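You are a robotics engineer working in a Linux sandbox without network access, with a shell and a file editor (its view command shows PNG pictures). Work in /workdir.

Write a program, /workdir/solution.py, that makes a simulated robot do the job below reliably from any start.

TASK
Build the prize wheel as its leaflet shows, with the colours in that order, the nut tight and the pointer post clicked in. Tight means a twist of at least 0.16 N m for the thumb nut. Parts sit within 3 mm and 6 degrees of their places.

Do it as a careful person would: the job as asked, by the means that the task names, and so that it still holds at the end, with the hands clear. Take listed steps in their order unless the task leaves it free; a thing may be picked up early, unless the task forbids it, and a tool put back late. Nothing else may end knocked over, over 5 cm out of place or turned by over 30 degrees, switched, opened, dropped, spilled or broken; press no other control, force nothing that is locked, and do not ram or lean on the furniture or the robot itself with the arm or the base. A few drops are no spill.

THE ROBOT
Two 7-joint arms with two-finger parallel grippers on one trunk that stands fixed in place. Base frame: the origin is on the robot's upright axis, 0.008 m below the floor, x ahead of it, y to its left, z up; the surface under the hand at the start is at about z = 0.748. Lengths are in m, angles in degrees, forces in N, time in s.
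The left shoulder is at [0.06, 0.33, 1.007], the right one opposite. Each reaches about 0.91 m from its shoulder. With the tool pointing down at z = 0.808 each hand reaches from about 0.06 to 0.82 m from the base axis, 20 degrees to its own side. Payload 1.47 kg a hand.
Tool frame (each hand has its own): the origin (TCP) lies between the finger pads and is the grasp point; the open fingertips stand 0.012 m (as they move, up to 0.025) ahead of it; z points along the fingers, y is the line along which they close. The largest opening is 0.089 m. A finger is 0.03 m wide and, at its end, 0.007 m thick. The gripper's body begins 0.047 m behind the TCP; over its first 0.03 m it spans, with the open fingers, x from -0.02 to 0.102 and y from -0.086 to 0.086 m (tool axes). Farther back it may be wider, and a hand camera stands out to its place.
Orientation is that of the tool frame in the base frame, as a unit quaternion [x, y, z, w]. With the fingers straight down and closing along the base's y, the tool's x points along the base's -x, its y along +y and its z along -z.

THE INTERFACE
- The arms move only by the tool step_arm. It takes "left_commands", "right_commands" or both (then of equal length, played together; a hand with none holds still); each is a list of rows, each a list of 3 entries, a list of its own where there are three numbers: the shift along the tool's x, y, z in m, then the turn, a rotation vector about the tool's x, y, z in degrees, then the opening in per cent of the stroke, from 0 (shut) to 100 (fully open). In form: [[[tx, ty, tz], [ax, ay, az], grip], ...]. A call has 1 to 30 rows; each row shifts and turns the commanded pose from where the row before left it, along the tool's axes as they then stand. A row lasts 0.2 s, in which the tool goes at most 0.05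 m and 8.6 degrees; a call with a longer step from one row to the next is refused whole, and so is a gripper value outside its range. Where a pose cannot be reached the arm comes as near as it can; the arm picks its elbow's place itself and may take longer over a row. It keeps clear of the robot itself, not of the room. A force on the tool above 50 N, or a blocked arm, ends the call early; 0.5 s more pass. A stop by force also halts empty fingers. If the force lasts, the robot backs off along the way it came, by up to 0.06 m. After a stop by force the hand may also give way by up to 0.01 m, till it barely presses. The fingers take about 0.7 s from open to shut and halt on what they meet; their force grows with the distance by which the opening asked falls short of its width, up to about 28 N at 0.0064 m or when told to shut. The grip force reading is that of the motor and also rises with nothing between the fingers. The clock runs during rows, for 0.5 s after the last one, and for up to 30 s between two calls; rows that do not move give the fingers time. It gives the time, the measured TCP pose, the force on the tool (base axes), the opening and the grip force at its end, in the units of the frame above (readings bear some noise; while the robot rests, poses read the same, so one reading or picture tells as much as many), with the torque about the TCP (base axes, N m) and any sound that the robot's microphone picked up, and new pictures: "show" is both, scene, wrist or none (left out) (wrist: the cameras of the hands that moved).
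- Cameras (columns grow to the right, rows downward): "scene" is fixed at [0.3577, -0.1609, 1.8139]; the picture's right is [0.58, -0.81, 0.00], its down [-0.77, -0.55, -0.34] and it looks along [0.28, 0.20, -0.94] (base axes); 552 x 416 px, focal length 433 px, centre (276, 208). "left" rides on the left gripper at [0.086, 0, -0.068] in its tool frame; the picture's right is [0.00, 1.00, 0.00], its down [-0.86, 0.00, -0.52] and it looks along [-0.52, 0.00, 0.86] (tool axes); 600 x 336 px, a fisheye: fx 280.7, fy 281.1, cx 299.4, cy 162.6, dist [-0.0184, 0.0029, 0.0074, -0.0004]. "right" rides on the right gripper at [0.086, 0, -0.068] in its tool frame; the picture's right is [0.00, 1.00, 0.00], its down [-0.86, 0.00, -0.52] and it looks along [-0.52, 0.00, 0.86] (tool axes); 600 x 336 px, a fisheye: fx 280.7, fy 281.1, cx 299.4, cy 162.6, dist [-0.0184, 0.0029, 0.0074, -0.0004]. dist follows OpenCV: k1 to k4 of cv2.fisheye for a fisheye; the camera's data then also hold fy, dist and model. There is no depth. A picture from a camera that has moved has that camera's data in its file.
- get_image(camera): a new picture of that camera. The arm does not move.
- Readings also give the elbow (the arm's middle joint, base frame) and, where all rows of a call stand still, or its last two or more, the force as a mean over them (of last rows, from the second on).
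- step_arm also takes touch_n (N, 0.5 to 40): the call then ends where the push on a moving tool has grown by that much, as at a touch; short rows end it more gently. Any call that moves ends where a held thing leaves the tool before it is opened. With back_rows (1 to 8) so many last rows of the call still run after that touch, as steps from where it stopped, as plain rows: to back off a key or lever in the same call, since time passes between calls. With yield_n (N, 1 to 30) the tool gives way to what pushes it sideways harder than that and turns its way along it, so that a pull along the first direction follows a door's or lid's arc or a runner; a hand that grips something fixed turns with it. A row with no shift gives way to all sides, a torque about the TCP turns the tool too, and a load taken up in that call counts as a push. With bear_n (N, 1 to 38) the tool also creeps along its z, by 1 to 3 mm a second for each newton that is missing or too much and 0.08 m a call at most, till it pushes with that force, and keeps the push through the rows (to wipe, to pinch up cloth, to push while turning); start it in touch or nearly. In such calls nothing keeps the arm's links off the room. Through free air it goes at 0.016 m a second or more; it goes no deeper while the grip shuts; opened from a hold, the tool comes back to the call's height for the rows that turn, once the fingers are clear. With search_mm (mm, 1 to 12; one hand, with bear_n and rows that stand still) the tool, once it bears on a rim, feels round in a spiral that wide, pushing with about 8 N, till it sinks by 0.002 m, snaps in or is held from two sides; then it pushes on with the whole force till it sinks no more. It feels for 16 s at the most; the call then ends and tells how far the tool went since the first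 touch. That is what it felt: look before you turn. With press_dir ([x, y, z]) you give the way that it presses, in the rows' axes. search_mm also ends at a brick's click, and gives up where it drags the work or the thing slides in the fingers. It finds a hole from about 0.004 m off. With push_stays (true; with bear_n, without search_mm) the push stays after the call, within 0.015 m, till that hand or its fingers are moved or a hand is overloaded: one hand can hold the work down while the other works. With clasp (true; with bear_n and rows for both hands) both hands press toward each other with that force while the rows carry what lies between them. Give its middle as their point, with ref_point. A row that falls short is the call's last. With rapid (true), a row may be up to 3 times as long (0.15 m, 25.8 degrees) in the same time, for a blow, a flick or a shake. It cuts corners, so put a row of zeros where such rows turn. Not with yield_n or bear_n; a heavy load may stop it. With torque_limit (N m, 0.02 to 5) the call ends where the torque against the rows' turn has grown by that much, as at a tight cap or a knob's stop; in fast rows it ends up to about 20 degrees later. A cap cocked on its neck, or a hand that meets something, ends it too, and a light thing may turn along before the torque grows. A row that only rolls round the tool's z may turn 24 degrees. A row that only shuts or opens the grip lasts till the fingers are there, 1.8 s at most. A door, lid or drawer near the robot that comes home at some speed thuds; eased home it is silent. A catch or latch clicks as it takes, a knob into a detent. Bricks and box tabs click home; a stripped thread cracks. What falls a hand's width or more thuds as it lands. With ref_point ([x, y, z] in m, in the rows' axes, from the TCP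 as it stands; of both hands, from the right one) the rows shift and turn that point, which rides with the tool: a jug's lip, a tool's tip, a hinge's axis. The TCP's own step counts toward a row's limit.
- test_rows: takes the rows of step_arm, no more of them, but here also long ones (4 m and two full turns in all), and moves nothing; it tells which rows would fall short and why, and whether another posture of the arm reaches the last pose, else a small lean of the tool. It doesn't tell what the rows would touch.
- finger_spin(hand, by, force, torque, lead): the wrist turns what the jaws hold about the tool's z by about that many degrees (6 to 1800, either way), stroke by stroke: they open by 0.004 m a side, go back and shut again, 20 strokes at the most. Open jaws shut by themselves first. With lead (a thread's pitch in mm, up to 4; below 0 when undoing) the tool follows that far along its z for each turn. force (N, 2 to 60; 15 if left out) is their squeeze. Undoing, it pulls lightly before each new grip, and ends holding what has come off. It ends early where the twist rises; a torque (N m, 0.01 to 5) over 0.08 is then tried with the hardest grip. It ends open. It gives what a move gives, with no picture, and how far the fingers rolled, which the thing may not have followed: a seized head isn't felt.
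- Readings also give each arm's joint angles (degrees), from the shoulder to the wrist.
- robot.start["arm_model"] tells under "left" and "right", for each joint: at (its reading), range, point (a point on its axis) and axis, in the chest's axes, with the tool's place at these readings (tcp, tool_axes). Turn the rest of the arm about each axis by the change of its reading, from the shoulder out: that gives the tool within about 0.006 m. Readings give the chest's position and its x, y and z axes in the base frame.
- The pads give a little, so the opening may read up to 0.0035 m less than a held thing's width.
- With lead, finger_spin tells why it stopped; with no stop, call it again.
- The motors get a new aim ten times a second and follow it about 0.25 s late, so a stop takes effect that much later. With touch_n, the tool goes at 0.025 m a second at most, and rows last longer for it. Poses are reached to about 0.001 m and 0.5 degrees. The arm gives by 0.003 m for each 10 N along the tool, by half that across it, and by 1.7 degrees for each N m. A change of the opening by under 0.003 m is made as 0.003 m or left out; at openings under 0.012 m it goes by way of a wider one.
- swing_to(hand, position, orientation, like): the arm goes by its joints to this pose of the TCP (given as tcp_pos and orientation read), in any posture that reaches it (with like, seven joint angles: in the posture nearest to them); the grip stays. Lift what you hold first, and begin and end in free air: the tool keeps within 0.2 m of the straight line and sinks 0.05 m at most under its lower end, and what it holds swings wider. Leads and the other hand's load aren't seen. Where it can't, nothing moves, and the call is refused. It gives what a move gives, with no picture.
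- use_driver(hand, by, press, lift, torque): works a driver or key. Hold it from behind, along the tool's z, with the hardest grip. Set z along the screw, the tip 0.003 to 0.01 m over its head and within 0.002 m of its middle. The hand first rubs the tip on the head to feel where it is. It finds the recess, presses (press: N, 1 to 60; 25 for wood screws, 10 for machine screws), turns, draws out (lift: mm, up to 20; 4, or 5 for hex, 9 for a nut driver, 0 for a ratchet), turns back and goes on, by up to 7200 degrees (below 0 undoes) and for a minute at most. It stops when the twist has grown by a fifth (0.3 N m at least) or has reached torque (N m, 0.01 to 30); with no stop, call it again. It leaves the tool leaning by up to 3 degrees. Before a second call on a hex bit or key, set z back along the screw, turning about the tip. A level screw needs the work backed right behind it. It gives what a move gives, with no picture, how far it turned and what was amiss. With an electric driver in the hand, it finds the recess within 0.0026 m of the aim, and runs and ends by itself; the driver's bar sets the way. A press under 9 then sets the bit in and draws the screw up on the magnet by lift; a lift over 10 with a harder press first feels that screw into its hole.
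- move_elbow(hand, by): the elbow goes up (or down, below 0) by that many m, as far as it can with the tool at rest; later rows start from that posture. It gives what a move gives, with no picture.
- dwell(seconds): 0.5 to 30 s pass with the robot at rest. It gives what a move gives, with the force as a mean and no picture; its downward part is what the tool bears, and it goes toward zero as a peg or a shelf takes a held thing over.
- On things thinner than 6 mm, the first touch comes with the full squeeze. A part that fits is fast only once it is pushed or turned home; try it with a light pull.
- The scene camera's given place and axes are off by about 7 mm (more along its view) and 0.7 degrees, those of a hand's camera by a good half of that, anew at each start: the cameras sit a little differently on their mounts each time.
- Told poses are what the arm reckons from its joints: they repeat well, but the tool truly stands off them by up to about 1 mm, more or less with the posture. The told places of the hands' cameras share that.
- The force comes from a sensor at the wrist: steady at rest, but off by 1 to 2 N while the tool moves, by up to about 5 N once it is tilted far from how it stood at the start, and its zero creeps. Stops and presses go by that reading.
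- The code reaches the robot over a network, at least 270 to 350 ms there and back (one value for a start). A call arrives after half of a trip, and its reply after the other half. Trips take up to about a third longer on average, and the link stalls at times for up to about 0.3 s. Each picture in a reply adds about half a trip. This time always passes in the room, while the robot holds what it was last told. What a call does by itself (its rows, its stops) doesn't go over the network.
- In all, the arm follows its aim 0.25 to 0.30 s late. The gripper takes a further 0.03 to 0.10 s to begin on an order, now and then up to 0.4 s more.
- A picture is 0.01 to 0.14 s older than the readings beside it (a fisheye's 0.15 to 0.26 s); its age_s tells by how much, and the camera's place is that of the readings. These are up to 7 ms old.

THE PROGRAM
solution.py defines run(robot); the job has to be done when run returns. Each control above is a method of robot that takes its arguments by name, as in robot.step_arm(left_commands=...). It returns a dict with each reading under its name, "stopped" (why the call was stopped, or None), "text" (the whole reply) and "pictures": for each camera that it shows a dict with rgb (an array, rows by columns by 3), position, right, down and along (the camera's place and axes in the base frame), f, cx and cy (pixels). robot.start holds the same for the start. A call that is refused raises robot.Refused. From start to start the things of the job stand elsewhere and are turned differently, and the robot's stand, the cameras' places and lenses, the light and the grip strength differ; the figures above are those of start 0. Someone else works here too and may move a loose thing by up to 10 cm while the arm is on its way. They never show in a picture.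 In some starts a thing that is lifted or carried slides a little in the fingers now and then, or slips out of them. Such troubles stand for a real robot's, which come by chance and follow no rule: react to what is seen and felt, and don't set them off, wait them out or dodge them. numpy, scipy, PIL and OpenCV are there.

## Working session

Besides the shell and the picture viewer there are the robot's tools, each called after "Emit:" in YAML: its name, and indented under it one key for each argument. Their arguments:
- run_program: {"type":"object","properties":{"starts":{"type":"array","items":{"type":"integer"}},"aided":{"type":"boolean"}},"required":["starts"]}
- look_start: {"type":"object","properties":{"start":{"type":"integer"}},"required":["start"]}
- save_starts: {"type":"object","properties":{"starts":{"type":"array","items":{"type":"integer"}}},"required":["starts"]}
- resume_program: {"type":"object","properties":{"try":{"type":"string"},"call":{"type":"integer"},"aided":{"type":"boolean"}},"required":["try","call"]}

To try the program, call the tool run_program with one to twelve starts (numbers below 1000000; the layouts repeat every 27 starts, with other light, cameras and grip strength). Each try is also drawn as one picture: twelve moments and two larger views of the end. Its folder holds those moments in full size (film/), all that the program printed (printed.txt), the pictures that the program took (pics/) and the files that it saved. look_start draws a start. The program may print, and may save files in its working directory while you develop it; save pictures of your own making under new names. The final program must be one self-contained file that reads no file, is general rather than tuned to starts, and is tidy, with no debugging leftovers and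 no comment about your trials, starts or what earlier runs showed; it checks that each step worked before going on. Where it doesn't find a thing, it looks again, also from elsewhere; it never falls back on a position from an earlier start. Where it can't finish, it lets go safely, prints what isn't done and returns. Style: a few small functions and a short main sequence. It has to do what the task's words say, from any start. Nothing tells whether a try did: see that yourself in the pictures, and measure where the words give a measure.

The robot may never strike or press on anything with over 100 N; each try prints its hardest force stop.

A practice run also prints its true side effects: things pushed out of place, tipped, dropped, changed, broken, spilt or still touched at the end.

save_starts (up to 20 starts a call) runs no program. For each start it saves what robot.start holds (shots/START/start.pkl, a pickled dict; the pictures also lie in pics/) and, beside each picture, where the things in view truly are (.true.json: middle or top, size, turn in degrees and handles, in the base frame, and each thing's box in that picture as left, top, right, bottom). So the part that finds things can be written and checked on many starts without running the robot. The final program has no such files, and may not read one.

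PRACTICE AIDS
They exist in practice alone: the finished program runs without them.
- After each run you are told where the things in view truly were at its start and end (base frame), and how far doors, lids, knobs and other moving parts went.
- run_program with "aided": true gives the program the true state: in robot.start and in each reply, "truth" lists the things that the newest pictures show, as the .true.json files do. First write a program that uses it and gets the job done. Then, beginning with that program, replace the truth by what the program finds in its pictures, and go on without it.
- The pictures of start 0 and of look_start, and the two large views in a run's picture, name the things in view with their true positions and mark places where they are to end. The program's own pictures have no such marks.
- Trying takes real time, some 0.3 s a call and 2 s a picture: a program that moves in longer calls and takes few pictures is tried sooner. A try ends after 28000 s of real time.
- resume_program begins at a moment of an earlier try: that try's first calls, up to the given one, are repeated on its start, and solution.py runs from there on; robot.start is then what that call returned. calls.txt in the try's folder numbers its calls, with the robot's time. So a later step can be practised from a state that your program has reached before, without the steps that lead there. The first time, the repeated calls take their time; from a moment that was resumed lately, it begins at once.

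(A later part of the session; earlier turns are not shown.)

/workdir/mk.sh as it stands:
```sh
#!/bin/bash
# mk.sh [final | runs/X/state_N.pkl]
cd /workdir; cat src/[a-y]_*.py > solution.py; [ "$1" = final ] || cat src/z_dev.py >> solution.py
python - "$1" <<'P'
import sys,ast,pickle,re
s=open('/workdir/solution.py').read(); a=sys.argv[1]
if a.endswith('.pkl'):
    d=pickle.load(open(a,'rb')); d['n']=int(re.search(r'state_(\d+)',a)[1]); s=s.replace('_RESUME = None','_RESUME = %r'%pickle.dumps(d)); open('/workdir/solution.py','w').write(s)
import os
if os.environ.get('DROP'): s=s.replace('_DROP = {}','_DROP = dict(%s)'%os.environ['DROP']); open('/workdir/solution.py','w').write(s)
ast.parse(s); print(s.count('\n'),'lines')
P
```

Emit:
run_program:
  starts: [16,20,24,7]
  aided: true

```text
start 16: the program ran to its end; ended at 789 s after 366 calls; force stops 0; side effects: pw wedge4 is still touched; picture: runs/023_start16/film.png
truly, at the start (base frame, m): spindle foot middle [0.682, 0.06, 0.774], turned -88.0 degrees; thrust bearing middle [0.784, 0.169, 0.744], turned 91.0 degrees; ribbed disc middle [0.545, -0.173, 0.753], turned 170.0 degrees; red prize wedge middle [0.687, 0.29, 0.752], turned 92.0 degrees; yellow prize wedge middle [0.541, 0.361, 0.752], turned -97.0 degrees; blue prize wedge middle [0.485, 0.094, 0.752], turned 58.0 degrees; green prize wedge middle [0.65, 0.504, 0.752], turned 54.0 degrees; red prize wedge middle [0.693, 0.203, 0.752], turned -84.0 degrees; yellow prize wedge middle [0.543, 0.463, 0.752], turned -176.0 degrees; blue prize wedge middle [0.728, 0.378, 0.752], turned -81.0 degrees; green prize wedge middle [0.569, 0.24, 0.752], turned 93.0 degrees; hub cover middle [0.779, 0.256, 0.748], turned 103.0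 degrees; red pointer middle [0.884, -0.193, 0.747], turned -158.0 degrees; thumb nut middle [0.491, 0.187, 0.747], turned -55.0 degrees; pointer post middle [0.791, -0.046, 0.778], turned -88.0 degrees; blue plug middle [0.377, 0.635, 0.745], turned -178.0 degrees
truly, at the end (base frame, m): spindle foot middle [0.682, 0.06, 0.774], turned -88.0 degrees; thrust bearing middle [0.752, 0.061, 0.761], turned 80.0 degrees; ribbed disc middle [0.584, -0.099, 0.76], turned 173.0 degrees; red prize wedge middle [0.687, 0.29, 0.752], turned 92.0 degrees; yellow prize wedge middle [0.541, 0.361, 0.752], turned -97.0 degrees; blue prize wedge middle [0.485, 0.094, 0.752], turned 58.0 degrees; green prize wedge middle [0.65, 0.504, 0.752], turned 54.0 degrees; red prize wedge middle [0.643, -0.103, 0.785], turned -96.0 degrees; yellow prize wedge middle [0.543, 0.463, 0.752], turned -176.0 degrees; blue prize wedge middle [0.728, 0.378, 0.752], turned -81.0 degrees; green prize wedge middle [0.569, 0.24, 0.752], turned 93.0 degrees; hub cover middle [0.779, 0.256, 0.748], turned 103.0 degrees; red pointer middle [0.884, -0.193, 0.747], turned -158.0 degrees; thumb nut middle [0.491, 0.187, 0.747], turned -55.0 degrees; pointer post middle [0.791, -0.046, 0.778], turned -88.0 degrees; lane divider middle [0.673, -0.352, 0.771], turned -88.0 degrees
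# 102 Mishap: the bearing slipped out
# 115 Mishap: the bearing slipped out
# 130 Mishap: the bearing slipped out
SKIP bearing
# 146 Mishap: the disc slipped out
# 208 Mishap: the hand met something above the disc
# 270 Mishap: the hand met something above the disc
# 332 Mishap: the hand met something above the disc
SKIP disc
# 350 Mishap: the red wedge slipped out
le
    put(bench, grasp.arm, bring(bench, grasp, base, entry))
                          ~~~~~^^^^^^^^^^^^^^^^^^^^^^^^^^^
  File "solution.py", line 1234, in g
    try: r = f(*a, **k)
             ~^^^^^^^^^
  File "solution.py", line 1025, in bring
    if arm.load not in (bench.disc, bench.pointer) and track(bench, view, base) < 0.3:
                                                       ~~~~~^^^^^^^^^^^^^^^^^^^
  File "solution.py", line 966, in track
    match = fit([view], bench.wheel(), (shift, shift, 0, 0, 0, turn), bench.others())
  File "solution.py", line 1210, in fit
    p0 = things[0].pose; pv = p0 if pivot is None else pivot
         ~~~~~~^^^
IndexError: list index out of range

calls 366 cpu 110

start 20: the program ran to its end; ended at 931 s after 404 calls; force stops 0; side effects: pw wedge1 is still touched; picture: runs/023_start20/film.png
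truly, at the start (base frame, m): spindle foot middle [0.622, 0.056, 0.768], turned -88.0 degrees; thrust bearing middle [0.719, 0.216, 0.738], turned 107.0 degrees; ribbed disc middle [0.538, -0.198, 0.746], turned -16.0 degrees; red prize wedge middle [0.63, 0.286, 0.745], turned 92.0 degrees; yellow prize wedge middle [0.325, 0.311, 0.745], turned -175.0 degrees; blue prize wedge middle [0.821, 0.39, 0.745], turned -91.0 degrees; green prize wedge middle [0.663, 0.452, 0.745], turned 99.0 degrees; red prize wedge middle [0.613, 0.19, 0.745], turned -91.0 degrees; yellow prize wedge middle [0.464, 0.423, 0.745], turned -143.0 degrees; blue prize wedge middle [0.629, 0.366, 0.745], turned -88.0 degrees; green prize wedge middle [0.451, 0.27, 0.745], turned 94.0 degrees; hub cover middle [0.438, 0.162, 0.742], turned 26.0 degrees; red pointer middle [0.81, -0.297, 0.741], turned 12.0 degrees; thumb nut middle [0.458, 0.061, 0.741], turned -93.0 degrees; pointer post middle [0.73, -0.051, 0.771], turned -88.0 degrees
truly, at the end (base frame, m): spindle foot middle [0.622, 0.056, 0.768], turned -88.0 degrees; thrust bearing middle [0.616, 0.083, 0.754], turned 101.0 degrees; ribbed disc middle [0.561, -0.104, 0.755], turned -8.0 degrees; red prize wedge middle [0.63, 0.286, 0.745], turned 92.0 degrees; yellow prize wedge middle [0.606, -0.065, 0.779], turned -52.0 degrees; blue prize wedge middle [0.821, 0.39, 0.745], turned -91.0 degrees; green prize wedge middle [0.663, 0.452, 0.745], turned 99.0 degrees; red prize wedge middle [0.689, 0.239, 0.738], turned 55.0 degrees; yellow prize wedge middle [0.464, 0.423, 0.745], turned -143.0 degrees; blue prize wedge middle [0.629, 0.366, 0.745], turned -88.0 degrees; green prize wedge middle [0.451, 0.27, 0.745], turned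 94.0 degrees; hub cover middle [0.44, 0.16, 0.742], turned 27.0 degrees; red pointer middle [0.81, -0.297, 0.741], turned 12.0 degrees; thumb nut middle [0.458, 0.061, 0.741], turned -93.0 degrees; pointer post middle [0.73, -0.051, 0.771], turned -88.0 degrees; prize wheel leaflet middle [0.877, 0.004, 0.866], turned -86.0 degrees
# 89 Mishap: the bearing slipped out
SKIP bearing
# 125 Mishap: the disc slipped out
# 182 Mishap: the hand met something above the disc
# 233 Mishap: the hand met something above the disc
# 284 Mishap: the hand met something above the disc
SKIP disc
# 302 Mishap: the red wedge slipped out
# 330 Mishap: the hand met something above the red wedge
# 342 Mishap: the hand met something above the red wedge
# 355 Mishap: the hand met something above the red wedge
SKIP red wedge
# 381 Mishap: the yellow wedge slipped out
le
    put(bench, grasp.arm, bring(bench, grasp, base, entry))
                          ~~~~~^^^^^^^^^^^^^^^^^^^^^^^^^^^
  File "solution.py", line 1234, in g
    try: r = f(*a, **k)
             ~^^^^^^^^^
  File "solution.py", line 1025, in bring
    if arm.load not in (bench.disc, bench.pointer) and track(bench, view, base) < 0.3:
                                                       ~~~~~^^^^^^^^^^^^^^^^^^^
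  File "solution.py", line 966, in track
    match = fit([view], bench.wheel(), (shift, shift, 0, 0, 0, turn), bench.others())
  File "solution.py", line 1210, in fit
    p0 = things[0].pose; pv = p0 if pivot is None else pivot
         ~~~~~~^^^
IndexError: list index out of range

calls 404 cpu 152

start 24: the program ran to its end; ended at 2177 s after 946 calls; force stops 0; side effects: none; picture: runs/023_start24/film.png
truly, at the start (base frame, m): spindle foot middle [0.644, -0.112, 0.785], turned -93.0 degrees; thrust bearing middle [0.63, 0.02, 0.755], turned 80.0 degrees; ribbed disc middle [0.592, -0.327, 0.763], turned -100.0 degrees; red prize wedge middle [0.667, 0.105, 0.762], turned 78.0 degrees; yellow prize wedge middle [0.825, 0.23, 0.762], turned -166.0 degrees; blue prize wedge middle [0.455, -0.073, 0.762], turned 81.0 degrees; green prize wedge middle [0.639, 0.293, 0.762], turned 102.0 degrees; red prize wedge middle [0.506, 0.037, 0.762], turned -105.0 degrees; yellow prize wedge middle [0.444, 0.204, 0.762], turned -82.0 degrees; blue prize wedge middle [0.675, 0.197, 0.762], turned -93.0 degrees; green prize wedge middle [0.57, 0.155, 0.762], turned -5.0 degrees; hub cover middle [0.738, 0.01, 0.759], turned 7.0 degrees; red pointer middle [0.895, -0.359, 0.758], turned -5.0 degrees; thumb nut middle [0.413, 0.074, 0.758], turned -29.0 degrees; pointer post middle [0.743, -0.228, 0.788], turned -93.0 degrees; blue plug middle [0.393, 0.488, 0.756], turned 177.0 degrees
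truly, at the end (base frame, m): spindle foot middle [0.644, -0.112, 0.785], turned -93.0 degrees; ribbed disc middle [0.614, -0.111, 0.789], turned -93.0 degrees; red prize wedge middle [0.667, 0.105, 0.762], turned 78.0 degrees; yellow prize wedge middle [0.569, -0.152, 0.793], turned 132.0 degrees; blue prize wedge middle [0.497, 0.016, 0.755], turned 4.0 degrees; green prize wedge middle [0.655, -0.157, 0.793], turned -138.0 degrees; red prize wedge middle [0.507, 0.101, 0.755], turned -176.0 degrees; yellow prize wedge middle [0.659, -0.07, 0.793], turned -48.0 degrees; blue prize wedge middle [0.675, 0.197, 0.762], turned -93.0 degrees; green prize wedge middle [0.573, -0.066, 0.793], turned 42.0 degrees; hub cover middle [0.613, -0.111, 0.798], turned 6.0 degrees; red pointer middle [0.881, -0.343, 0.762], turned -158.0 degrees; thumb nut middle [0.613, -0.111, 0.816], turned 149.0 degrees; pointer post middle [0.734, -0.162, 0.756], turned -117.0 degrees; blue plug middle [0.393, 0.488, 0.756], turned 177.0 degrees; yellow plug middle [0.441, 0.554, 0.757], turned 177.0 degrees
# 82 Mishap: the bearing slipped out
# 118 Mishap: the disc slipped out
# 155 Mishap: the red wedge slipped out
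# 167 Mishap: the hand met something above the red wedge
# 189 Mishap: the hand met something above the red wedge
# 211 Mishap: the hand met something above the red wedge
SKIP red wedge
# 232 Mishap: the yellow wedge slipped out
# 294 Mishap: the blue wedge slipped out
# 306 Mishap: the hand met something above the blue wedge
# 318 Mishap: the hand met something above the blue wedge
# 331 Mishap: the hand met something above the blue wedge
SKIP blue wedge
# 354 Mishap: the green wedge slipped out
# 405 Mishap: the hand met something above the red wedge
# 425 Mishap: the hand met something above the red wedge
# 445 Mishap: the hand met something above the red wedge
# 467 Mishap: the hand met something above the red wedge
SKIP red wedge
# 495 Mishap: the yellow wedge slipped out
# 543 Mishap: the hand met something above the blue wedge
# 554 Mishap: the hand met something above the blue wedge
# 565 Mishap: the hand met something above the blue wedge
# 576 Mishap: the hand met something above the blue wedge
SKIP blue wedge
# 598 Mishap: the green wedge slipped out
# 647 Mishap: the cover slipped out
# 689 Mishap: the nut slipped out
# 718 Mishap: the nut slipped out
# 776 Mishap: the post slipped out
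SKIP post
# 809 Mishap: the pointer slipped out
# 869 Mishap: the fingers missed the pointer
# 937 Mishap: the pointer could not be taken
SKIP pointer
Not done: the colours are not as in the leaflet. Still loose: red wedge, blue wedge, red wedge, blue wedge, post, pointer.
calls 946 cpu 296

start 7: the program ran to its end; ended at 506 s after 220 calls; force stops 0; side effects: pw wedge4 is still touched; picture: runs/023_start7/film.png
truly, at the start (base frame, m): spindle foot middle [0.506, -0.007, 0.769], turned 93.0 degrees; thrust bearing middle [0.761, 0.139, 0.739], turned 72.0 degrees; ribbed disc middle [0.478, -0.268, 0.747], turned 26.0 degrees; red prize wedge middle [0.656, 0.23, 0.746], turned 94.0 degrees; yellow prize wedge middle [0.513, 0.318, 0.746], turned -63.0 degrees; blue prize wedge middle [0.562, 0.14, 0.746], turned -91.0 degrees; green prize wedge middle [0.75, 0.377, 0.746], turned 80.0 degrees; red prize wedge middle [0.67, 0.137, 0.746], turned -83.0 degrees; yellow prize wedge middle [0.534, 0.434, 0.746], turned -159.0 degrees; blue prize wedge middle [0.652, 0.31, 0.746], turned -86.0 degrees; green prize wedge middle [0.543, 0.223, 0.746], turned 94.0 degrees; hub cover middle [0.643, 0.399, 0.743], turned 70.0 degrees; red pointer middle [0.92, -0.217, 0.742], turned 140.0 degrees; thumb nut middle [0.677, 0.04, 0.742], turned 122.0 degrees; pointer post middle [0.768, -0.103, 0.772], turned -86.0 degrees
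truly, at the end (base frame, m): spindle foot middle [0.506, -0.007, 0.769], turned 93.0 degrees; thrust bearing middle [0.537, -0.005, 0.755], turned 41.0 degrees; ribbed disc middle [0.499, -0.18, 0.753], turned 35.0 degrees; red prize wedge middle [0.656, 0.23, 0.746], turned 94.0 degrees; yellow prize wedge middle [0.513, 0.318, 0.746], turned -63.0 degrees; blue prize wedge middle [0.562, 0.14, 0.746], turned -91.0 degrees; green prize wedge middle [0.75, 0.377, 0.746], turned 80.0 degrees; red prize wedge middle [0.556, -0.187, 0.777], turned -97.0 degrees; yellow prize wedge middle [0.534, 0.434, 0.746], turned -159.0 degrees; blue prize wedge middle [0.652, 0.31, 0.746], turned -86.0 degrees; green prize wedge middle [0.543, 0.223, 0.746], turned 94.0 degrees; hub cover middle [0.643, 0.399, 0.743], turned 70.0 degrees; red pointer middle [0.92, -0.217, 0.742], turned 140.0 degrees; thumb nut middle [0.677, 0.04, 0.742], turned 122.0 degrees; pointer post middle [0.768, -0.103, 0.772], turned -86.0 degrees; lane divider middle [0.658, -0.412, 0.766], turned -86.0 degrees
# 86 Mishap: the bearing slipped out
# 137 Mishap: the disc slipped out
# 148 Mishap: the hand met something above the disc
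# 159 Mishap: the hand met something above the disc
# 170 Mishap: the hand met something above the disc
SKIP disc
# 192 Mishap: the red wedge slipped out
le
    put(bench, grasp.arm, bring(bench, grasp, base, entry))
                          ~~~~~^^^^^^^^^^^^^^^^^^^^^^^^^^^
  File "solution.py", line 1234, in g
    try: r = f(*a, **k)
             ~^^^^^^^^^
  File "solution.py", line 1025, in bring
    if arm.load not in (bench.disc, bench.pointer) and track(bench, view, base) < 0.3:
                                                       ~~~~~^^^^^^^^^^^^^^^^^^^
  File "solution.py", line 966, in track
    match = fit([view], bench.wheel(), (shift, shift, 0, 0, 0, turn), bench.others())
  File "solution.py", line 1210, in fit
    p0 = things[0].pose; pv = p0 if pivot is None else pivot
         ~~~~~~^^^
IndexError: list index out of range

calls 220 cpu 83
```

```bash
cd /workdir && ./mk.sh && for d in runs/023_*; do echo $d; grep "^DROP" $d/log.txt | tr -s ' '; done; cat tl.py
```

```text
1288 lines
runs/023_start16
DROP bearing 0 5 h 67 err [-66.9 -62.6 67.3] -0.0 tilt 0
DROP red wedge 0 6 h 113 err [ -14.7 -101.7 113.5] -5.1 tilt 0
runs/023_start20
DROP bearing 3 5 h 104 err [-24.5 -28. 88.3] -0.0 tilt 0
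DROP disc 1 4 h 92 err [13.6 75.2 92.7] 3.7 tilt 4
DROP red wedge 3 5 h 113 err [ -28.1 -167.9 143.2] -150.0 tilt 149
DROP yellow wedge 1 5 h 51 err [ 70. -76.8 50.9] 26.6 tilt 0
runs/023_start24
DROP bearing 0 4 h 80 err [ -7.7 -64.7 79.8] -0.0 tilt 0
DROP disc 0 3 h 43 err [-0.4 -0.7 43.4] 0.6 tilt 0
DROP red wedge 3 5 h 79 err [ 95.6 -84.5 108.5] 119.8 tilt 149
DROP yellow wedge 2 5 h 57 err [ 38.2 -23.6 69.1] -18.4 tilt 24
DROP blue wedge 6 7 h 78 err [ 24.7 -87.2 108.3] 34.1 tilt 149
DROP green wedge 4 5 h 64 err [ -2. -13.1 63.6] -8.8 tilt 0
DROP yellow wedge 1 5 h 69 err [-47.4 -54.8 68.5] 4.5 tilt 0
DROP green wedge 1 5 h 40 err [ 15.3 -86.2 39.9] 22.1 tilt 0
DROP cover 0 4 h 95 err [-58.4 -59.8 94.8] -0.0 tilt 0
DROP nut 1 5 h 55 err [ 51.5 -45.5 54.6] 0.0 tilt 0
DROP nut 2 5 h 68 err [ 33.7 -31. 67.5] 0.0 tilt 0
DROP post 3 5 h 45 err [-34.1 64.9 44.9] 27.4 tilt 90
DROP pointer 1 5 h 107 err [-80. 18.5 106.5] 178.7 tilt 90
runs/023_start7
DROP bearing 2 4 h 67 err [-46. -6.6 67.1] -0.0 tilt 0
DROP disc 0 4 h 92 err [18.8 86.5 95.2] 5.8 tilt 3
DROP red wedge 1 3 h 30 err [-3.7 -1.5 30. ] -3.2 tilt 0
import sys,cv2,numpy as np
# tl.py cols scale files
cols,sc=int(sys.argv[1]),float(sys.argv[2]); ims=[]
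for f in sys.argv[3:]:
    im=cv2.imread(f)
    if im.shape[:2]==(336,600): im=cv2.resize(im[::-1,::-1][:,100:500],None,fx=2,fy=2,interpolation=cv2.INTER_CUBIC)
    if sc!=1: im=cv2.resize(im,None,fx=sc,fy=sc,interpolation=cv2.INTER_AREA)
    cv2.putText(im,f.split('/')[1]+' '+f.split('/')[-1][:-4],(3,14),0,0.5,(0,255,255),1); ims.append(im)
h=max(i.shape[0] for i in ims);w=max(i.shape[1] for i in ims)
ims=[cv2.copyMakeBorder(i,0,h-i.shape[0],0,w-i.shape[1],0) for i in ims]
while len(ims)%cols: ims.append(ims[0]*0)
cv2.imwrite('v/a.png',np.vstack([np.hstack(ims[i:i+cols]) for i in range(0,len(ims),cols)]))
```

```bash
cd /workdir && for d in runs/023_start{16,20,24,7}; do echo $d; awk '/^DROP/{print; n=0; on=0; d=1} /^> seek/{if(d){on=1; d=0}} on&&/^  (fit|place)/{if(n++<6) printf "%s ", ($1=="fit"? "f" : "| p"), ""; if(n<=6){for(i=2;i<=NF;i++) if($i ~ /^0(\.[0-9]+)?$/){printf "%s ",$i; break}}} /^> (fetch|let_go)/{if(on) print ""; on=0}' $d/log.txt | sed 's/err.*tilt/tilt/' | paste - - | cut -c1-150; done; grep "fit post 1" runs/022_start16/log.txt | awk '{print $4}' | tr '\n' ' '; python tl.py 4 0.6 runs/023_start24/drop_{15,29,77,80}*.jpg runs/023_start20/drop_{08,12}*.jpg runs/023_start24/drop_2[23]*.jpg runs/023_start24/drop_68*.jpg
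```

```text
runs/023_start16
DROP bearing 0 5 h 67 tilt 0	| p 0.76 f 0.58 | p 0.46 | p 0.43 
DROP red wedge 0 6 h 113 tilt 0	| p 0.92 f 0.84 | p 0.48 | p 0.67 f 0.68 
runs/023_start20
DROP bearing 3 5 h 104 tilt 0	| p 0.31 | p 0.76 f 0.71 | p 0.62 f 0.51 
DROP disc 1 4 h 92 tilt 4	| p 0.8 f 0.32 | p 0.28 | p 0.26 | p 0.8 f 0.26 
DROP red wedge 3 5 h 113 tilt 149	| p 0.72 f 0.29 | p 0.35 | p 0.4 | p 0.85 f 0.33 
DROP yellow wedge 1 5 h 51 tilt 0	| p 0.85 f 0.68 | p 0.82 f 0.69 | p 0.63 f 0.6 
runs/023_start24
DROP bearing 0 4 h 80 tilt 0	| p 0.85 f 0.85 | p 0.45 | p 0.5 
DROP disc 0 3 h 43 tilt 0	| p 0.85 f 0.82 | p 0.1 | p 0.07 
DROP red wedge 3 5 h 79 tilt 149	| p 0.85 f 0.5 | p 0.54 | p 0.71 f 0.44 
DROP yellow wedge 2 5 h 57 tilt 24	| p 0.71 f 0.37 | p 0.89 f 0.75 | p 0.75 f 0.4 
DROP blue wedge 6 7 h 78 tilt 149	| p 0.81 f 0.57 | p 0.61 f 0.28 | p 0.58 f 0.42 
DROP green wedge 4 5 h 64 tilt 0	| p 0.59 f 0.32 | p 0.75 f 0.64 | p 0.69 f 0.4 
DROP yellow wedge 1 5 h 69 tilt 0	| p 0.92 f 0.89 | p 0.9 f 0 | p 0.42 
DROP green wedge 1 5 h 40 tilt 0	| p 0.79 f 0.8 | p 0.84 f 0 | p 0.29 
DROP cover 0 4 h 95 tilt 0	| p 0.92 f 0.78 | p 0.46 | p 0.39 
DROP nut 1 5 h 55 tilt 0	| p 0.89 f 0.81 | p 0.2 | p 0.14 
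DROP nut 2 5 h 68 tilt 0	| p 0.86 f 0.77 | p 0.87 f 0.76 | p 0.12 
DROP post 3 5 h 45 tilt 90	
DROP pointer 1 5 h 107 tilt 90	| p 0.69 f 0.25 | p 0.54 | p 0.52 | p 0.79 f 0.29 
runs/023_start7
DROP bearing 2 4 h 67 tilt 0	| p 0.83 f 0.89 | p 0.79 f 0.69 | p 0.41 
DROP disc 0 4 h 92 tilt 3	| p 0.84 f 0.42 | p 0.1 | p 0.1 
DROP red wedge 1 3 h 30 tilt 0	| p 0.9 f 0.95 | p 0.33 | p 0.71 f 0.47 
0.56 0.43 0.33 0.27 0.28 0.28 0.31 0.26 0.28 0.27 0.26 0.27 0.29 0.28 0.27 0.27 0.23 0.27 0.3 0.27 0.26 0.32 
```

View /workdir/v/a.png

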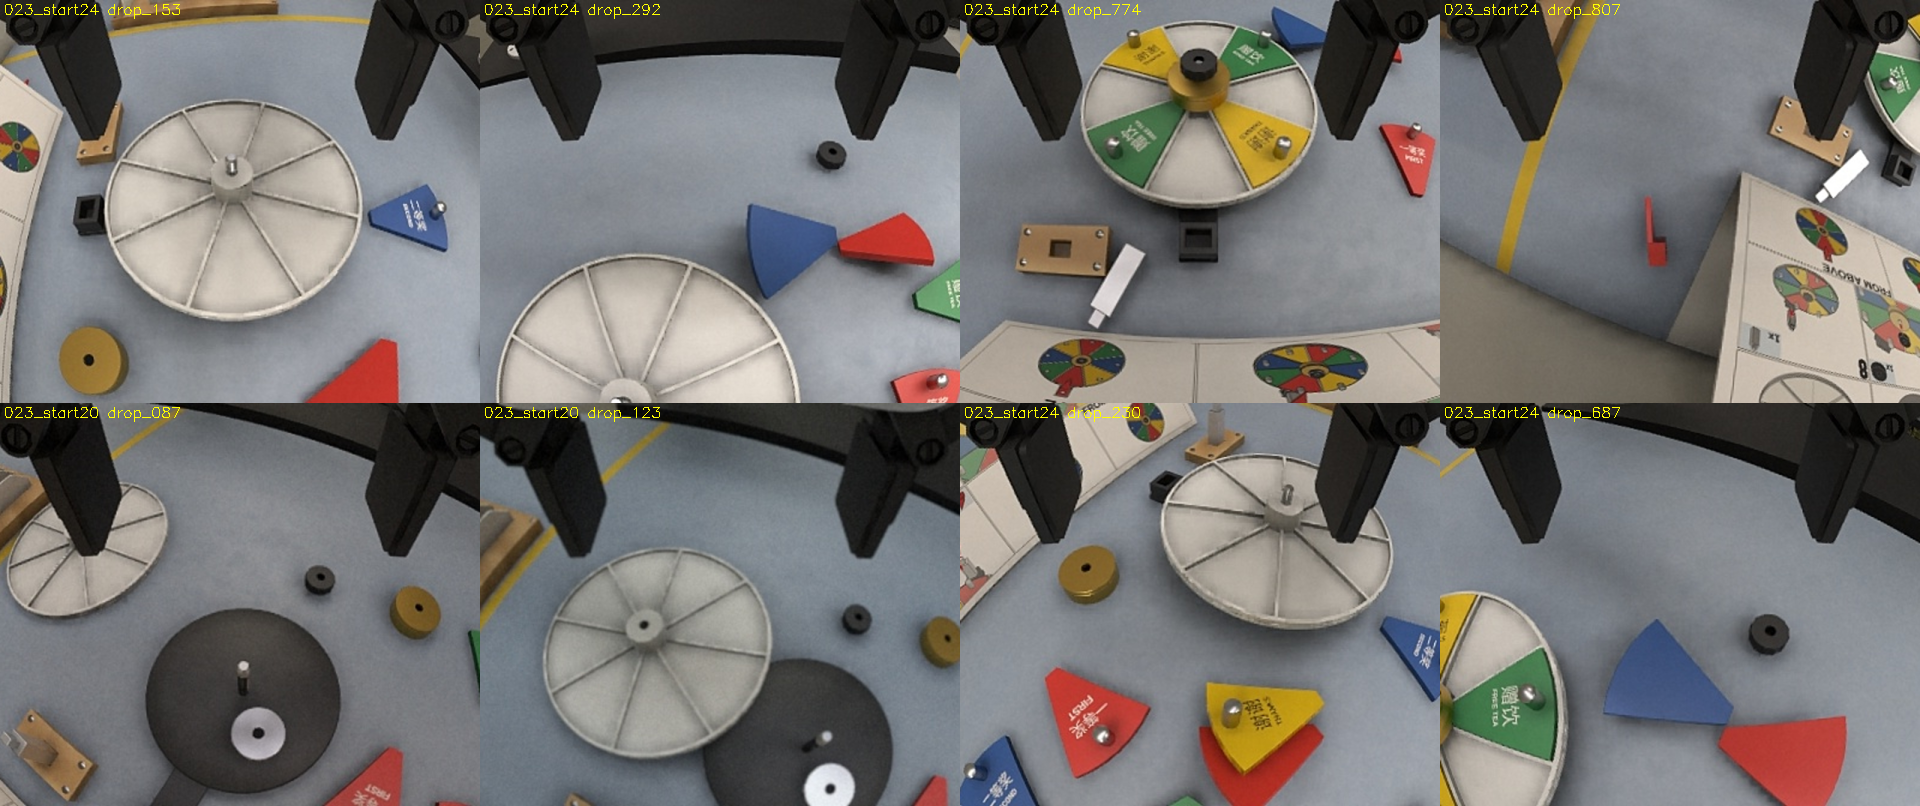

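```bash
cd /workdir && ls && wc -l src/*.py && cat src/a_camera.py src/b_parts.py src/c_vision.py
```

```text
G.pkl
crop.py
dv.py
e1.py
ed.py
fake.py
fh.py
fit2.py
fitgeo.py
geo.py
holds.py
last.sh
lay.py
lg.sh
lib0.py
mk.sh
mont.py
o1.txt
pics
plan2.py
plan_test.py
runs
shots
solution.py
src
src_bak1
src_bak2
start0
stats.py
t.py
t2.py
t3.py
t4.py
t5.py
t_cl.py
t_cl2.py
t_g.py
t_hold.py
t_hold2.py
t_survey.py
t_wheel.py
tl.py
v
  119 src/a_camera.py
   94 src/b_parts.py
  163 src/c_vision.py
  121 src/d_arm.py
  299 src/e_bench.py
  366 src/f_job.py
  126 src/z_dev.py
 1288 total
"""Builds the prize wheel. Lengths are in mm and angles in degrees; a pose is a 4x4 matrix in the base frame."""
from collections import namedtuple

import cv2
import numpy as np
from numpy.linalg import inv, norm
from scipy.spatial import ConvexHull, KDTree
from scipy.spatial.transform import Rotation


class Trouble(Exception):
    """A step did not work out."""


# ---------------------------------------------------------------- poses

def frame(shift=(0, 0, 0), turn=(0, 0, 0)):
    pose = np.eye(4)
    pose[:3, :3], pose[:3, 3] = cv2.Rodrigues(np.radians(turn))[0], shift
    return pose


def flat(x=0, y=0, z=0, yaw=0):
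    return frame((x, y, z), (0, 0, yaw))


def tool_pose(x, y, z, yaw, tilt):
    """The tool pointing down with its camera toward yaw, the fingers leaning that way by tilt."""
    return flat(x, y, z, yaw) @ frame(turn=(180, 0, 0)) @ frame(turn=(0, tilt, 0))


def raised(pose, height):
    return flat(z=height) @ pose


def about(pivot, change):
    """The motion that shifts and turns by change in the pivot's axes."""
    return pivot @ frame(change[:3], change[3:]) @ inv(pivot)


def between(start, end):
    """The shift and the turn that lead from start to end, in the axes of start."""
    step = inv(start) @ end
    return step[:3, 3], Rotation.from_matrix(step[:3, :3]).as_rotvec(degrees=True)


def apply(pose, points):
    return np.asarray(points) @ pose[:3, :3].T + pose[:3, 3]


def bearing_of(vector):
    return np.degrees(np.arctan2(vector[1], vector[0]))


def yaw_of(pose):
    return bearing_of(pose[:, 0])


def wrap(angle, period=360):
    return (angle + period / 2) % period - period / 2


def apart(a, b):
    return norm(a[:2, 3] - b[:2, 3])


def unit(vectors):
    return vectors / (norm(vectors, axis=-1, keepdims=True) + 1e-12)


def lattice(*axes):
    return np.stack(np.meshgrid(*axes, indexing='ij'), -1).reshape(-1, len(axes)).astype(float)


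def fingertip(opening):
    """How far the fingertips stand ahead of the TCP."""
    return np.sqrt(55 ** 2 - (opening / 2 - 9) ** 2) - 30


# ---------------------------------------------------------------- pictures

class View:
    """A picture from an arm's camera."""

    def __init__(self, picture, arm):
        self.lens, self.mount, self.bias = picture, arm.mount, arm.bias
        self.told = frame(np.multiply(picture['position'], 1000))
        self.told[:3, :3] = np.transpose([picture[axis] for axis in ('right', 'down', 'along')])
        rgb = cv2.GaussianBlur(np.float32(picture['rgb']) / 255, (0, 0), 0.7)
        self.lab, self.tone = cv2.cvtColor(rgb, cv2.COLOR_RGB2Lab), np.log(rgb + 0.02)
        self.clear = np.zeros(rgb.shape[:2], np.uint8)
        cv2.circle(self.clear[3:-20], (int(picture['cx']), int(picture['cy'])), 275, 1, -1)
        margin = 0.5 if arm.mount.any() else 7
        pad, tip, half = arm.opening / 2 - margin, fingertip(arm.opening) + margin, 15 + margin
        finger = np.vstack([lattice((-half, half), (pad, pad + 2 * margin + thick), [tip - back]) for thick, back in ((8, 0), (18, 52))])
        knuckle = lattice((-20, 20), (pad + 4, pad + 48), (-47, tip - 42))
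        for part in (finger, knuckle, finger * (1, -1, 1), knuckle * (1, -1, 1)):
            cv2.fillConvexPoly(self.clear, cv2.convexHull(np.int32(self.project(apply(arm.pose, part)))), 0)

    def camera(self):
        return frame(self.bias) @ self.told @ frame(self.mount[:3], self.mount[3:])

    def shows(self, points):
        return sample(self.clear, self.project(points)[None], cv2.INTER_NEAREST)[0] > 0

    def tones(self, points):
        """The colours of those of the points that it shows."""
        return sample(self.tone, self.project(points)[None])[0, self.shows(points)]

    def project(self, points):
        x, y, z = np.moveaxis(apply(inv(self.camera()), points), -1, 0)
        radius = np.hypot(x, y) + 1e-9
        angle = np.arctan2(radius, z)
        scale = angle * np.polyval([*self.lens['dist'][::-1], 1], angle ** 2) / radius
        return np.stack([self.lens['cx'] + self.lens['f'] * scale * x, self.lens['cy'] + self.lens['fy'] * scale * y], -1)


def sample(image, pixels, method=cv2.INTER_LINEAR):
    return cv2.remap(image, np.float32(pixels), None, method)


# ---------------------------------------------------------------- the kit

def ring(radius, count=32):
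    angles = np.arange(count) * 2 * np.pi / count
    return radius / np.cos(np.pi / count) * np.c_[np.cos(angles), np.sin(angles)]


def oblong(length, width, x=0, yaw=0):
    corners = np.array([(-1, -1, 0), (1, -1, 0), (1, 1, 0), (-1, 1, 0)]) * (length / 2, width / 2, 0)
    return apply(flat(yaw=yaw) @ flat(x), corners)[:, :2]


def level(outline, height):
    return np.c_[outline, np.full(len(outline), height)]


class Shape:
    """Convex prisms (outline, bottom, top), further edges (outline, heights), and fillers: prisms whose edges don't show.

    It looks the same after a turn by period (0: round). Its grips tell, for turns of the hand about its z axis,
    its width between the pads, how far above its underside the fingertips stay, and what speaks against that grip.
    """

    def __init__(self, prisms, lines=(), period=360, grips=(), fillers=(), stand=np.eye(4)):
        self.period, self.grips, self.least_width = period, grips, min((grip[1] for grip in grips), default=0) - 6
        loops = [level(outline, height) for outline, *heights in [*prisms, *lines] for height in heights]
        sides = [side for loop in loops for side in zip(loop, np.roll(loop, -1, 0))]
        for outline, bottom, top in prisms:
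            if len(outline) < 5 and top - bottom > 10:
                sides += zip(level(outline, bottom), level(outline, top))
        marks = [(a + (b - a) * (i + 0.5) / count, unit(b - a)) for a, b in sides
                 for count in [max(1, int(norm(b - a) ** 0.6 - 1))] for i in range(count)]
        self.points = apply(stand, [point for point, _ in marks])
        self.ahead = apply(stand, [point + 0.1 * tangent for point, tangent in marks])
        self.corners = [apply(stand, np.vstack([level(outline, z) for z in heights])) for outline, *heights in [*prisms, *fillers]]
        faces = [np.unique(ConvexHull(corners).equations.round(5), axis=0) for corners in self.corners]
        self.faces, self.firsts = np.vstack(faces), np.cumsum([0] + [len(f) for f in faces[:-1]])
        self.radius, self.height = np.hypot(*np.vstack(self.corners)[:, :2].T).max(), np.vstack(self.corners)[:, 2].max()


class Thing:
    def __init__(self, name, shape, colour):
        self.name, self.shape, self.colour, self.pose = name, shape, colour, None

    def outside(self, points):
        """How far the points lie outside each of its faces."""
        return apply(inv(self.pose), points) @ self.shape.faces[:, :3].T + self.shape.faces[:, 3]

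    def distance(self, points):
        return np.maximum.reduceat(self.outside(points), self.shape.firsts, 1).min(1)

    def hides(self, points, eye):
        near, far = self.outside(points) + 0.2, self.outside([eye]) + 0.2
        crossing = near / (near - far + 1e-9)
        enter = np.maximum.reduceat(np.where(near > far, crossing, 0), self.shape.firsts, 1)
        leave = np.minimum.reduceat(np.where(near > far, 1, crossing), self.shape.firsts, 1)
        return (np.maximum(enter, 0) < leave).any(1)


def move(things, motion):
    for thing in things:
        thing.pose = motion @ thing.pose


def all_round(width, floor, blind=0):
    """Grips on a round shank; blind is the drawback of having the camera on the side of the x axis."""
    return [(turn, width, floor, blind * max(np.cos(np.radians(turn)), 0)) for turn in range(0, 360, 15)]


def by_faces(turn, width, floor, drawback=0, skew=0):
    """Grips from two opposite sides, up to skew off square; the closing jaws turn the part straight."""
    return [(turn + side + off, width, floor, drawback + abs(off) * 1.5) for side in (0, 180) for off in range(-skew, skew + 1, 6)]


PEG_RADIUS, SOCKET_RADIUS, SPINDLE_TOP = 88.8, 125.7, 70
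THREAD_LENGTH, PITCH, TIGHT = 7.5, 1.25, 0.22
FOOT = Shape([(ring(79.8, 60), 0, 10), (oblong(62, 30, 108.5), 0, 7), (oblong(23.8, 28, SOCKET_RADIUS), 0, 23),
              (ring(4, 12), 0, SPINDLE_TOP)], [(oblong(14.3, 19.4, SOCKET_RADIUS), 23)])
BEARING = Shape([(ring(19.8), 0, 10)], [(ring(4.2, 12), 10)], 0, all_round(39.8, 1.5))
RIBS = [oblong(86, 2.7, 59, 22.5 + 45 * k) for k in range(8)]
DISC = Shape([], [(ring(16), 27), (ring(105.1, 60), 10), (ring(102, 60)[::-1], 10)] + [(rib, 10.2) for rib in RIBS], 45, all_round(32, 12),
             [(ring(16), 5, 27), (ring(105, 60), 0, 8)])
WEDGE = Shape([(np.array([(19.5, 6.5), (19.5, -6.5), *[(100.2 * np.cos(a), 100.2 * np.sin(a)) for a in np.linspace(-0.379, 0.379, 9)]])
                - (PEG_RADIUS, 0), 0, 6)], grips=all_round(12, 8.5, 6), fillers=[(ring(6, 10), 0, 24)])
COVER = Shape([(ring(25.9), 0, 18.3)], [(ring(3.8, 12)[::-1], 18.3)], 0, all_round(51.8, 3))
NUT = Shape([(ring(14.3), 6, 16)], [(ring(4, 12), 16)], 0, all_round(29, 3), [(ring(8, 12), 0, 6)])
POST = Shape([(oblong(12, 18), 0, 56), (oblong(6, 10), 56, 69.5)], period=180, grips=by_faces(0, 18, 32))
POINTER = Shape([(oblong(22.2, 24.2), 0, 15.5), (np.array([(11, -11.8), (52.5, 0), (11, 11.8)]), 0, 4)], [(oblong(6.6, 10)[::-1], 15.5)],
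                grips=by_faces(0, 24, 2, 0, 24) + by_faces(90, 22, 6, 15, 24) + by_faces(45, 32, 6, 60, 12) + by_faces(135, 32, 6, 60, 12))
HOLDER = Shape([(oblong(40, 80), 0, 14)], period=180)
LEAFLET = Shape([(np.array([(-96, 0), (97, 0), (38, 265)]), -210, 210)], stand=frame(turn=(90, 0, 0)))
LEAFLET_HEM = Shape([(oblong(24, 424, -85), 0, 1)])


# ---------------------------------------------------------------- measuring by edges

# Which way the colour (in Lab) changes on entering a thing of that colour; for the others, any change is an edge.
ENTERING = {'red': (0, 0.85, 0.5), 'yellow': (0, 0, 1), 'green': (0, -0.85, 0.5), 'blue': (0, 0, -1), 'white': (1, 0, 0)}


def visible_edges(view, things, others):
    """Points on the things' edges that the view can show, points a little further along, and the change of colour there."""
    points = np.vstack([apply(thing.pose, thing.shape.points) for thing in things])
    ahead = np.vstack([apply(thing.pose, thing.shape.ahead) for thing in things])
    entering = np.array([ENTERING.get(thing.colour, (0, 0, 0)) for thing in things for _ in thing.shape.points])
    shown = view.shows(points)
    for thing in {*things, *others}:
        shown[shown] = ~thing.hides(points[shown], view.camera()[:3, 3])
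    return points[shown], ahead[shown], entering[shown]


def edge_peaks(view, pixels, across, entering, reach):
    """The four strongest colour steps on a line through each pixel: where they lie and how much they count."""
    steps = np.arange(-reach - 1, reach + 1.1, 0.5)
    line = pixels[:, None] + steps[:, None] * across[:, None]
    strip = sum(sample(view.lab, line + across[:, None, ::-1] * (k, -k), cv2.INTER_CUBIC) for k in (-1, 0, 1)) / 3
    change = strip[:, 2:] - strip[:, :-2]
    slope = np.where(entering.any(1)[:, None], (change * entering[:, None]).sum(2).clip(0), norm(change, axis=2))
    before, here, after = slope[:, :-2], slope[:, 1:-1], slope[:, 2:]
    peak = here * (here >= before) * (here > after) * sample(view.clear, line[:, 2:-2], cv2.INTER_NEAREST)
    place = steps[2:-2] + np.clip((before - after) / np.minimum(before - 2 * here + after, -1e-6), -1, 1) / 4
    best = np.argsort(-peak, 1)[:, :4]
    strength = np.take_along_axis(peak, best, 1) ** 2
    return np.take_along_axis(place, best, 1), strength / (strength + 6)


def best_match(slopes, places, weights, reach):
    """The unknowns (in units of their spread) that put the most points on edges, and each point's match."""
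    guesses = np.random.default_rng(0).uniform(-1.2, 1.2, (40, slopes.shape[1]))
    guesses[0] = 0
    for blur in np.geomspace(max(reach / 6, 0.7), 0.7, 10):
        misses = places - (guesses @ slopes.T)[..., None]
        matches = weights * np.exp(-0.5 * (misses / blur) ** 2)
        miss, match = np.take_along_axis(misses, matches.argmax(2)[..., None], 2)[..., 0], matches.max(2)
        stiffness = slopes.T * match[:, None] @ slopes + np.eye(slopes.shape[1])
        guesses += np.linalg.solve(stiffness, (match * miss @ slopes - guesses)[..., None])[..., 0]
    best = np.argmax(match.sum(1) - (guesses ** 2).sum(1))
    return guesses[best], match[best]


def fit(views, things, spread, others=(), pivot=None, mount_spread=(0,) * 6):
    """Moves the things as one until their edges lie on those in the views, and gives the share that do.

    spread bounds the shift and the turn in the pivot's axes; with mount_spread the camera's mount is fitted too.
    """
    pivot = things[0].pose if pivot is None else pivot
    spread = np.array([*spread, *mount_spread], float)
    for share in (1, 0.5, 0.25):
        changes, rows = np.diag(spread * share)[spread > 0], []
        for view in views:
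            points, ahead, entering = visible_edges(view, things, others)
            if len(points) < 12:
                continue
            pixels = view.project(points)
            across = unit(view.project(ahead) - pixels)[:, ::-1] * (1, -1)
            moves = [about(view.camera(), -change[6:]) @ about(pivot, change[:6]) for change in changes / 100]
            slopes = np.transpose([((view.project(apply(move, points)) - pixels) * across).sum(1) * 100 for move in moves])
            reach = int(min(2 + 1.3 * norm(slopes, axis=1).max(), 40))
            rows.append((slopes, *edge_peaks(view, pixels, across, entering, reach)))
        if not rows:
            return 0
        amounts, match = best_match(*map(np.vstack, zip(*rows)), reach)
        change = amounts @ changes
        views[0].mount += change[6:]
        move(things, about(pivot, change[:6]))
    return match.mean()


def fit_from(starts, views, things, spread, others=(), pivot=None):
    """Fits from each of the starts (a pose of the first thing, how unlikely it is) and keeps the best outcome."""
    trials = []
    for pose, doubt in starts:
        move(things, pose @ inv(things[0].pose))
        trials.append((fit(views, things, spread, others, pivot) - doubt, things[0].pose))
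    match, pose = max(trials, key=lambda trial: trial[0])
    move(things, pose @ inv(things[0].pose))
    return match


# ---------------------------------------------------------------- finding by colour and outline

# Bounds of hue, chroma and lightness, all taken against the table's own colour.
COLOURS = {
    'red': ((15, 48), (0.35, 9), (-9, 9)),
    'yellow': ((68, 100), (0.35, 9), (-9, 9)),
    'green': ((125, 178), (0.18, 9), (-9, 9)),
    'blue': ((-140, -90), (0.12, 9), (-9, 9)),
    'wood': ((52, 71), (0.3, 0.9), (-9, 9)),
    'black': ((-180, 180), (0, 0.25), (-9, 0)),
    'white': ((35, 90), (0.09, 0.3), (-0.2, 9)),
    'paper': ((35, 90), (0.09, 0.3), (-0.2, 9)),
    'steel': ((20, 100), (0.05, 0.35), (-0.7, 9)),
    'table': ((-180, 180), (0, 0.06), (-0.6, 0.25)),
    'shaded table': ((-160, -100), (0, 0.16), (-0.6, 0.15)),
}
CELL = 2


def edge_field(image, faint):
    """Two channels that tell the direction of the edges in an image, whatever their contrast."""
    across, down = (np.atleast_3d(cv2.Scharr(image, -1, *order)) / 32 for order in ((1, 0), (0, 1)))
    field = np.dstack([(across ** 2 - down ** 2).sum(2), (2 * across * down).sum(2)])
    return field / (norm(field, axis=2, keepdims=True) + np.float32(faint ** 2))


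def overlap(image, pattern):
    return cv2.filter2D(image, -1, pattern, borderType=cv2.BORDER_CONSTANT)


def has_colour(tone, colour):
    red, green, blue = np.moveaxis(tone, -1, 0)
    tint = (red - green, (red + green) / 2 - blue)
    hue, chroma, lightness = bearing_of(tint), np.hypot(*tint), (red + green + blue) / 3
    inside = np.all([(low <= value) & (value <= high) for value, (low, high) in zip((hue, chroma, lightness), COLOURS[colour])], 0)
    glare = (lightness > 0.2) & (chroma < 0.3) & (colour in ('steel', 'white', 'paper'))
    return inside | glare


class Plan:
    """What some views show of low things on a level plane, as seen from straight above."""

    def __init__(self, views, middle, half):
        xs, ys = (np.arange(-h, h, CELL) + m for h, m in zip(half, middle))
        self.points = lattice(xs, ys, [middle[2]]).reshape(len(xs), len(ys), 3)
        tone = edges = total = 0
        for view in views:
            pixels = view.project(self.points + (0, 0, 8))
            weight = sample(view.clear, pixels, cv2.INTER_NEAREST) * unit(view.camera()[:3, 3] - self.points)[..., 2] ** 12
            weight = np.float32(weight[..., None])
            image = sample(view.tone, pixels)
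            tone, edges, total = tone + weight * image, edges + weight * edge_field(image, 0.04), total + weight
        self.seen, self.edges = total[..., 0] > 1e-7, cv2.GaussianBlur(edges / (total + 1e-12), (0, 0), 0.7)
        self.tone = tone / (total + 1e-12)

    def mask(self, colour):
        """Where the colour is; black counts by its depth, so that it stands out from a shadow too."""
        return np.float32(has_colour(self.tone, colour) * self.seen * (-2 * self.tone.mean(2) if colour == 'black' else 1))

    def best_place(self, shape, colour, allowed, turns=None):
        """Where among the allowed places a shape's colour and outline suit best: a score up to 1 and the pose."""
        turns = np.arange(0, shape.period or 1, 6) if turns is None else turns
        mask, half, found = self.mask(colour), int(shape.radius / CELL) + 8, []
        for turn in turns:
            inside = np.zeros((2 * half + 1,) * 2, np.float32)
            for corners in shape.corners:
                outline = apply(flat(yaw=turn), corners)[:, 1::-1] / CELL + half
                cv2.fillConvexPoly(inside, cv2.convexHull(np.int32(outline * 16)), 1, shift=4)
            around = cv2.dilate(inside, np.ones((11, 11))) - cv2.dilate(inside, np.ones((5, 5)))
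            rim = edge_field(cv2.GaussianBlur(inside, (0, 0), 0.8), 0.4)
            rim /= norm(rim, axis=2).sum()
            filled = overlap(mask, inside / inside.sum() - around / around.sum()).clip(0, 1)
            edged = sum(map(overlap, cv2.split(self.edges), cv2.split(rim))).clip(0)
            score = allowed * np.sqrt(filled * edged) / overlap(np.float32(self.seen), inside / inside.sum()).clip(0.7)
            found.append((score.max(), flat(*self.points.reshape(-1, 3)[score.argmax()], turn)))
        return max(found, key=lambda place: place[0])
```

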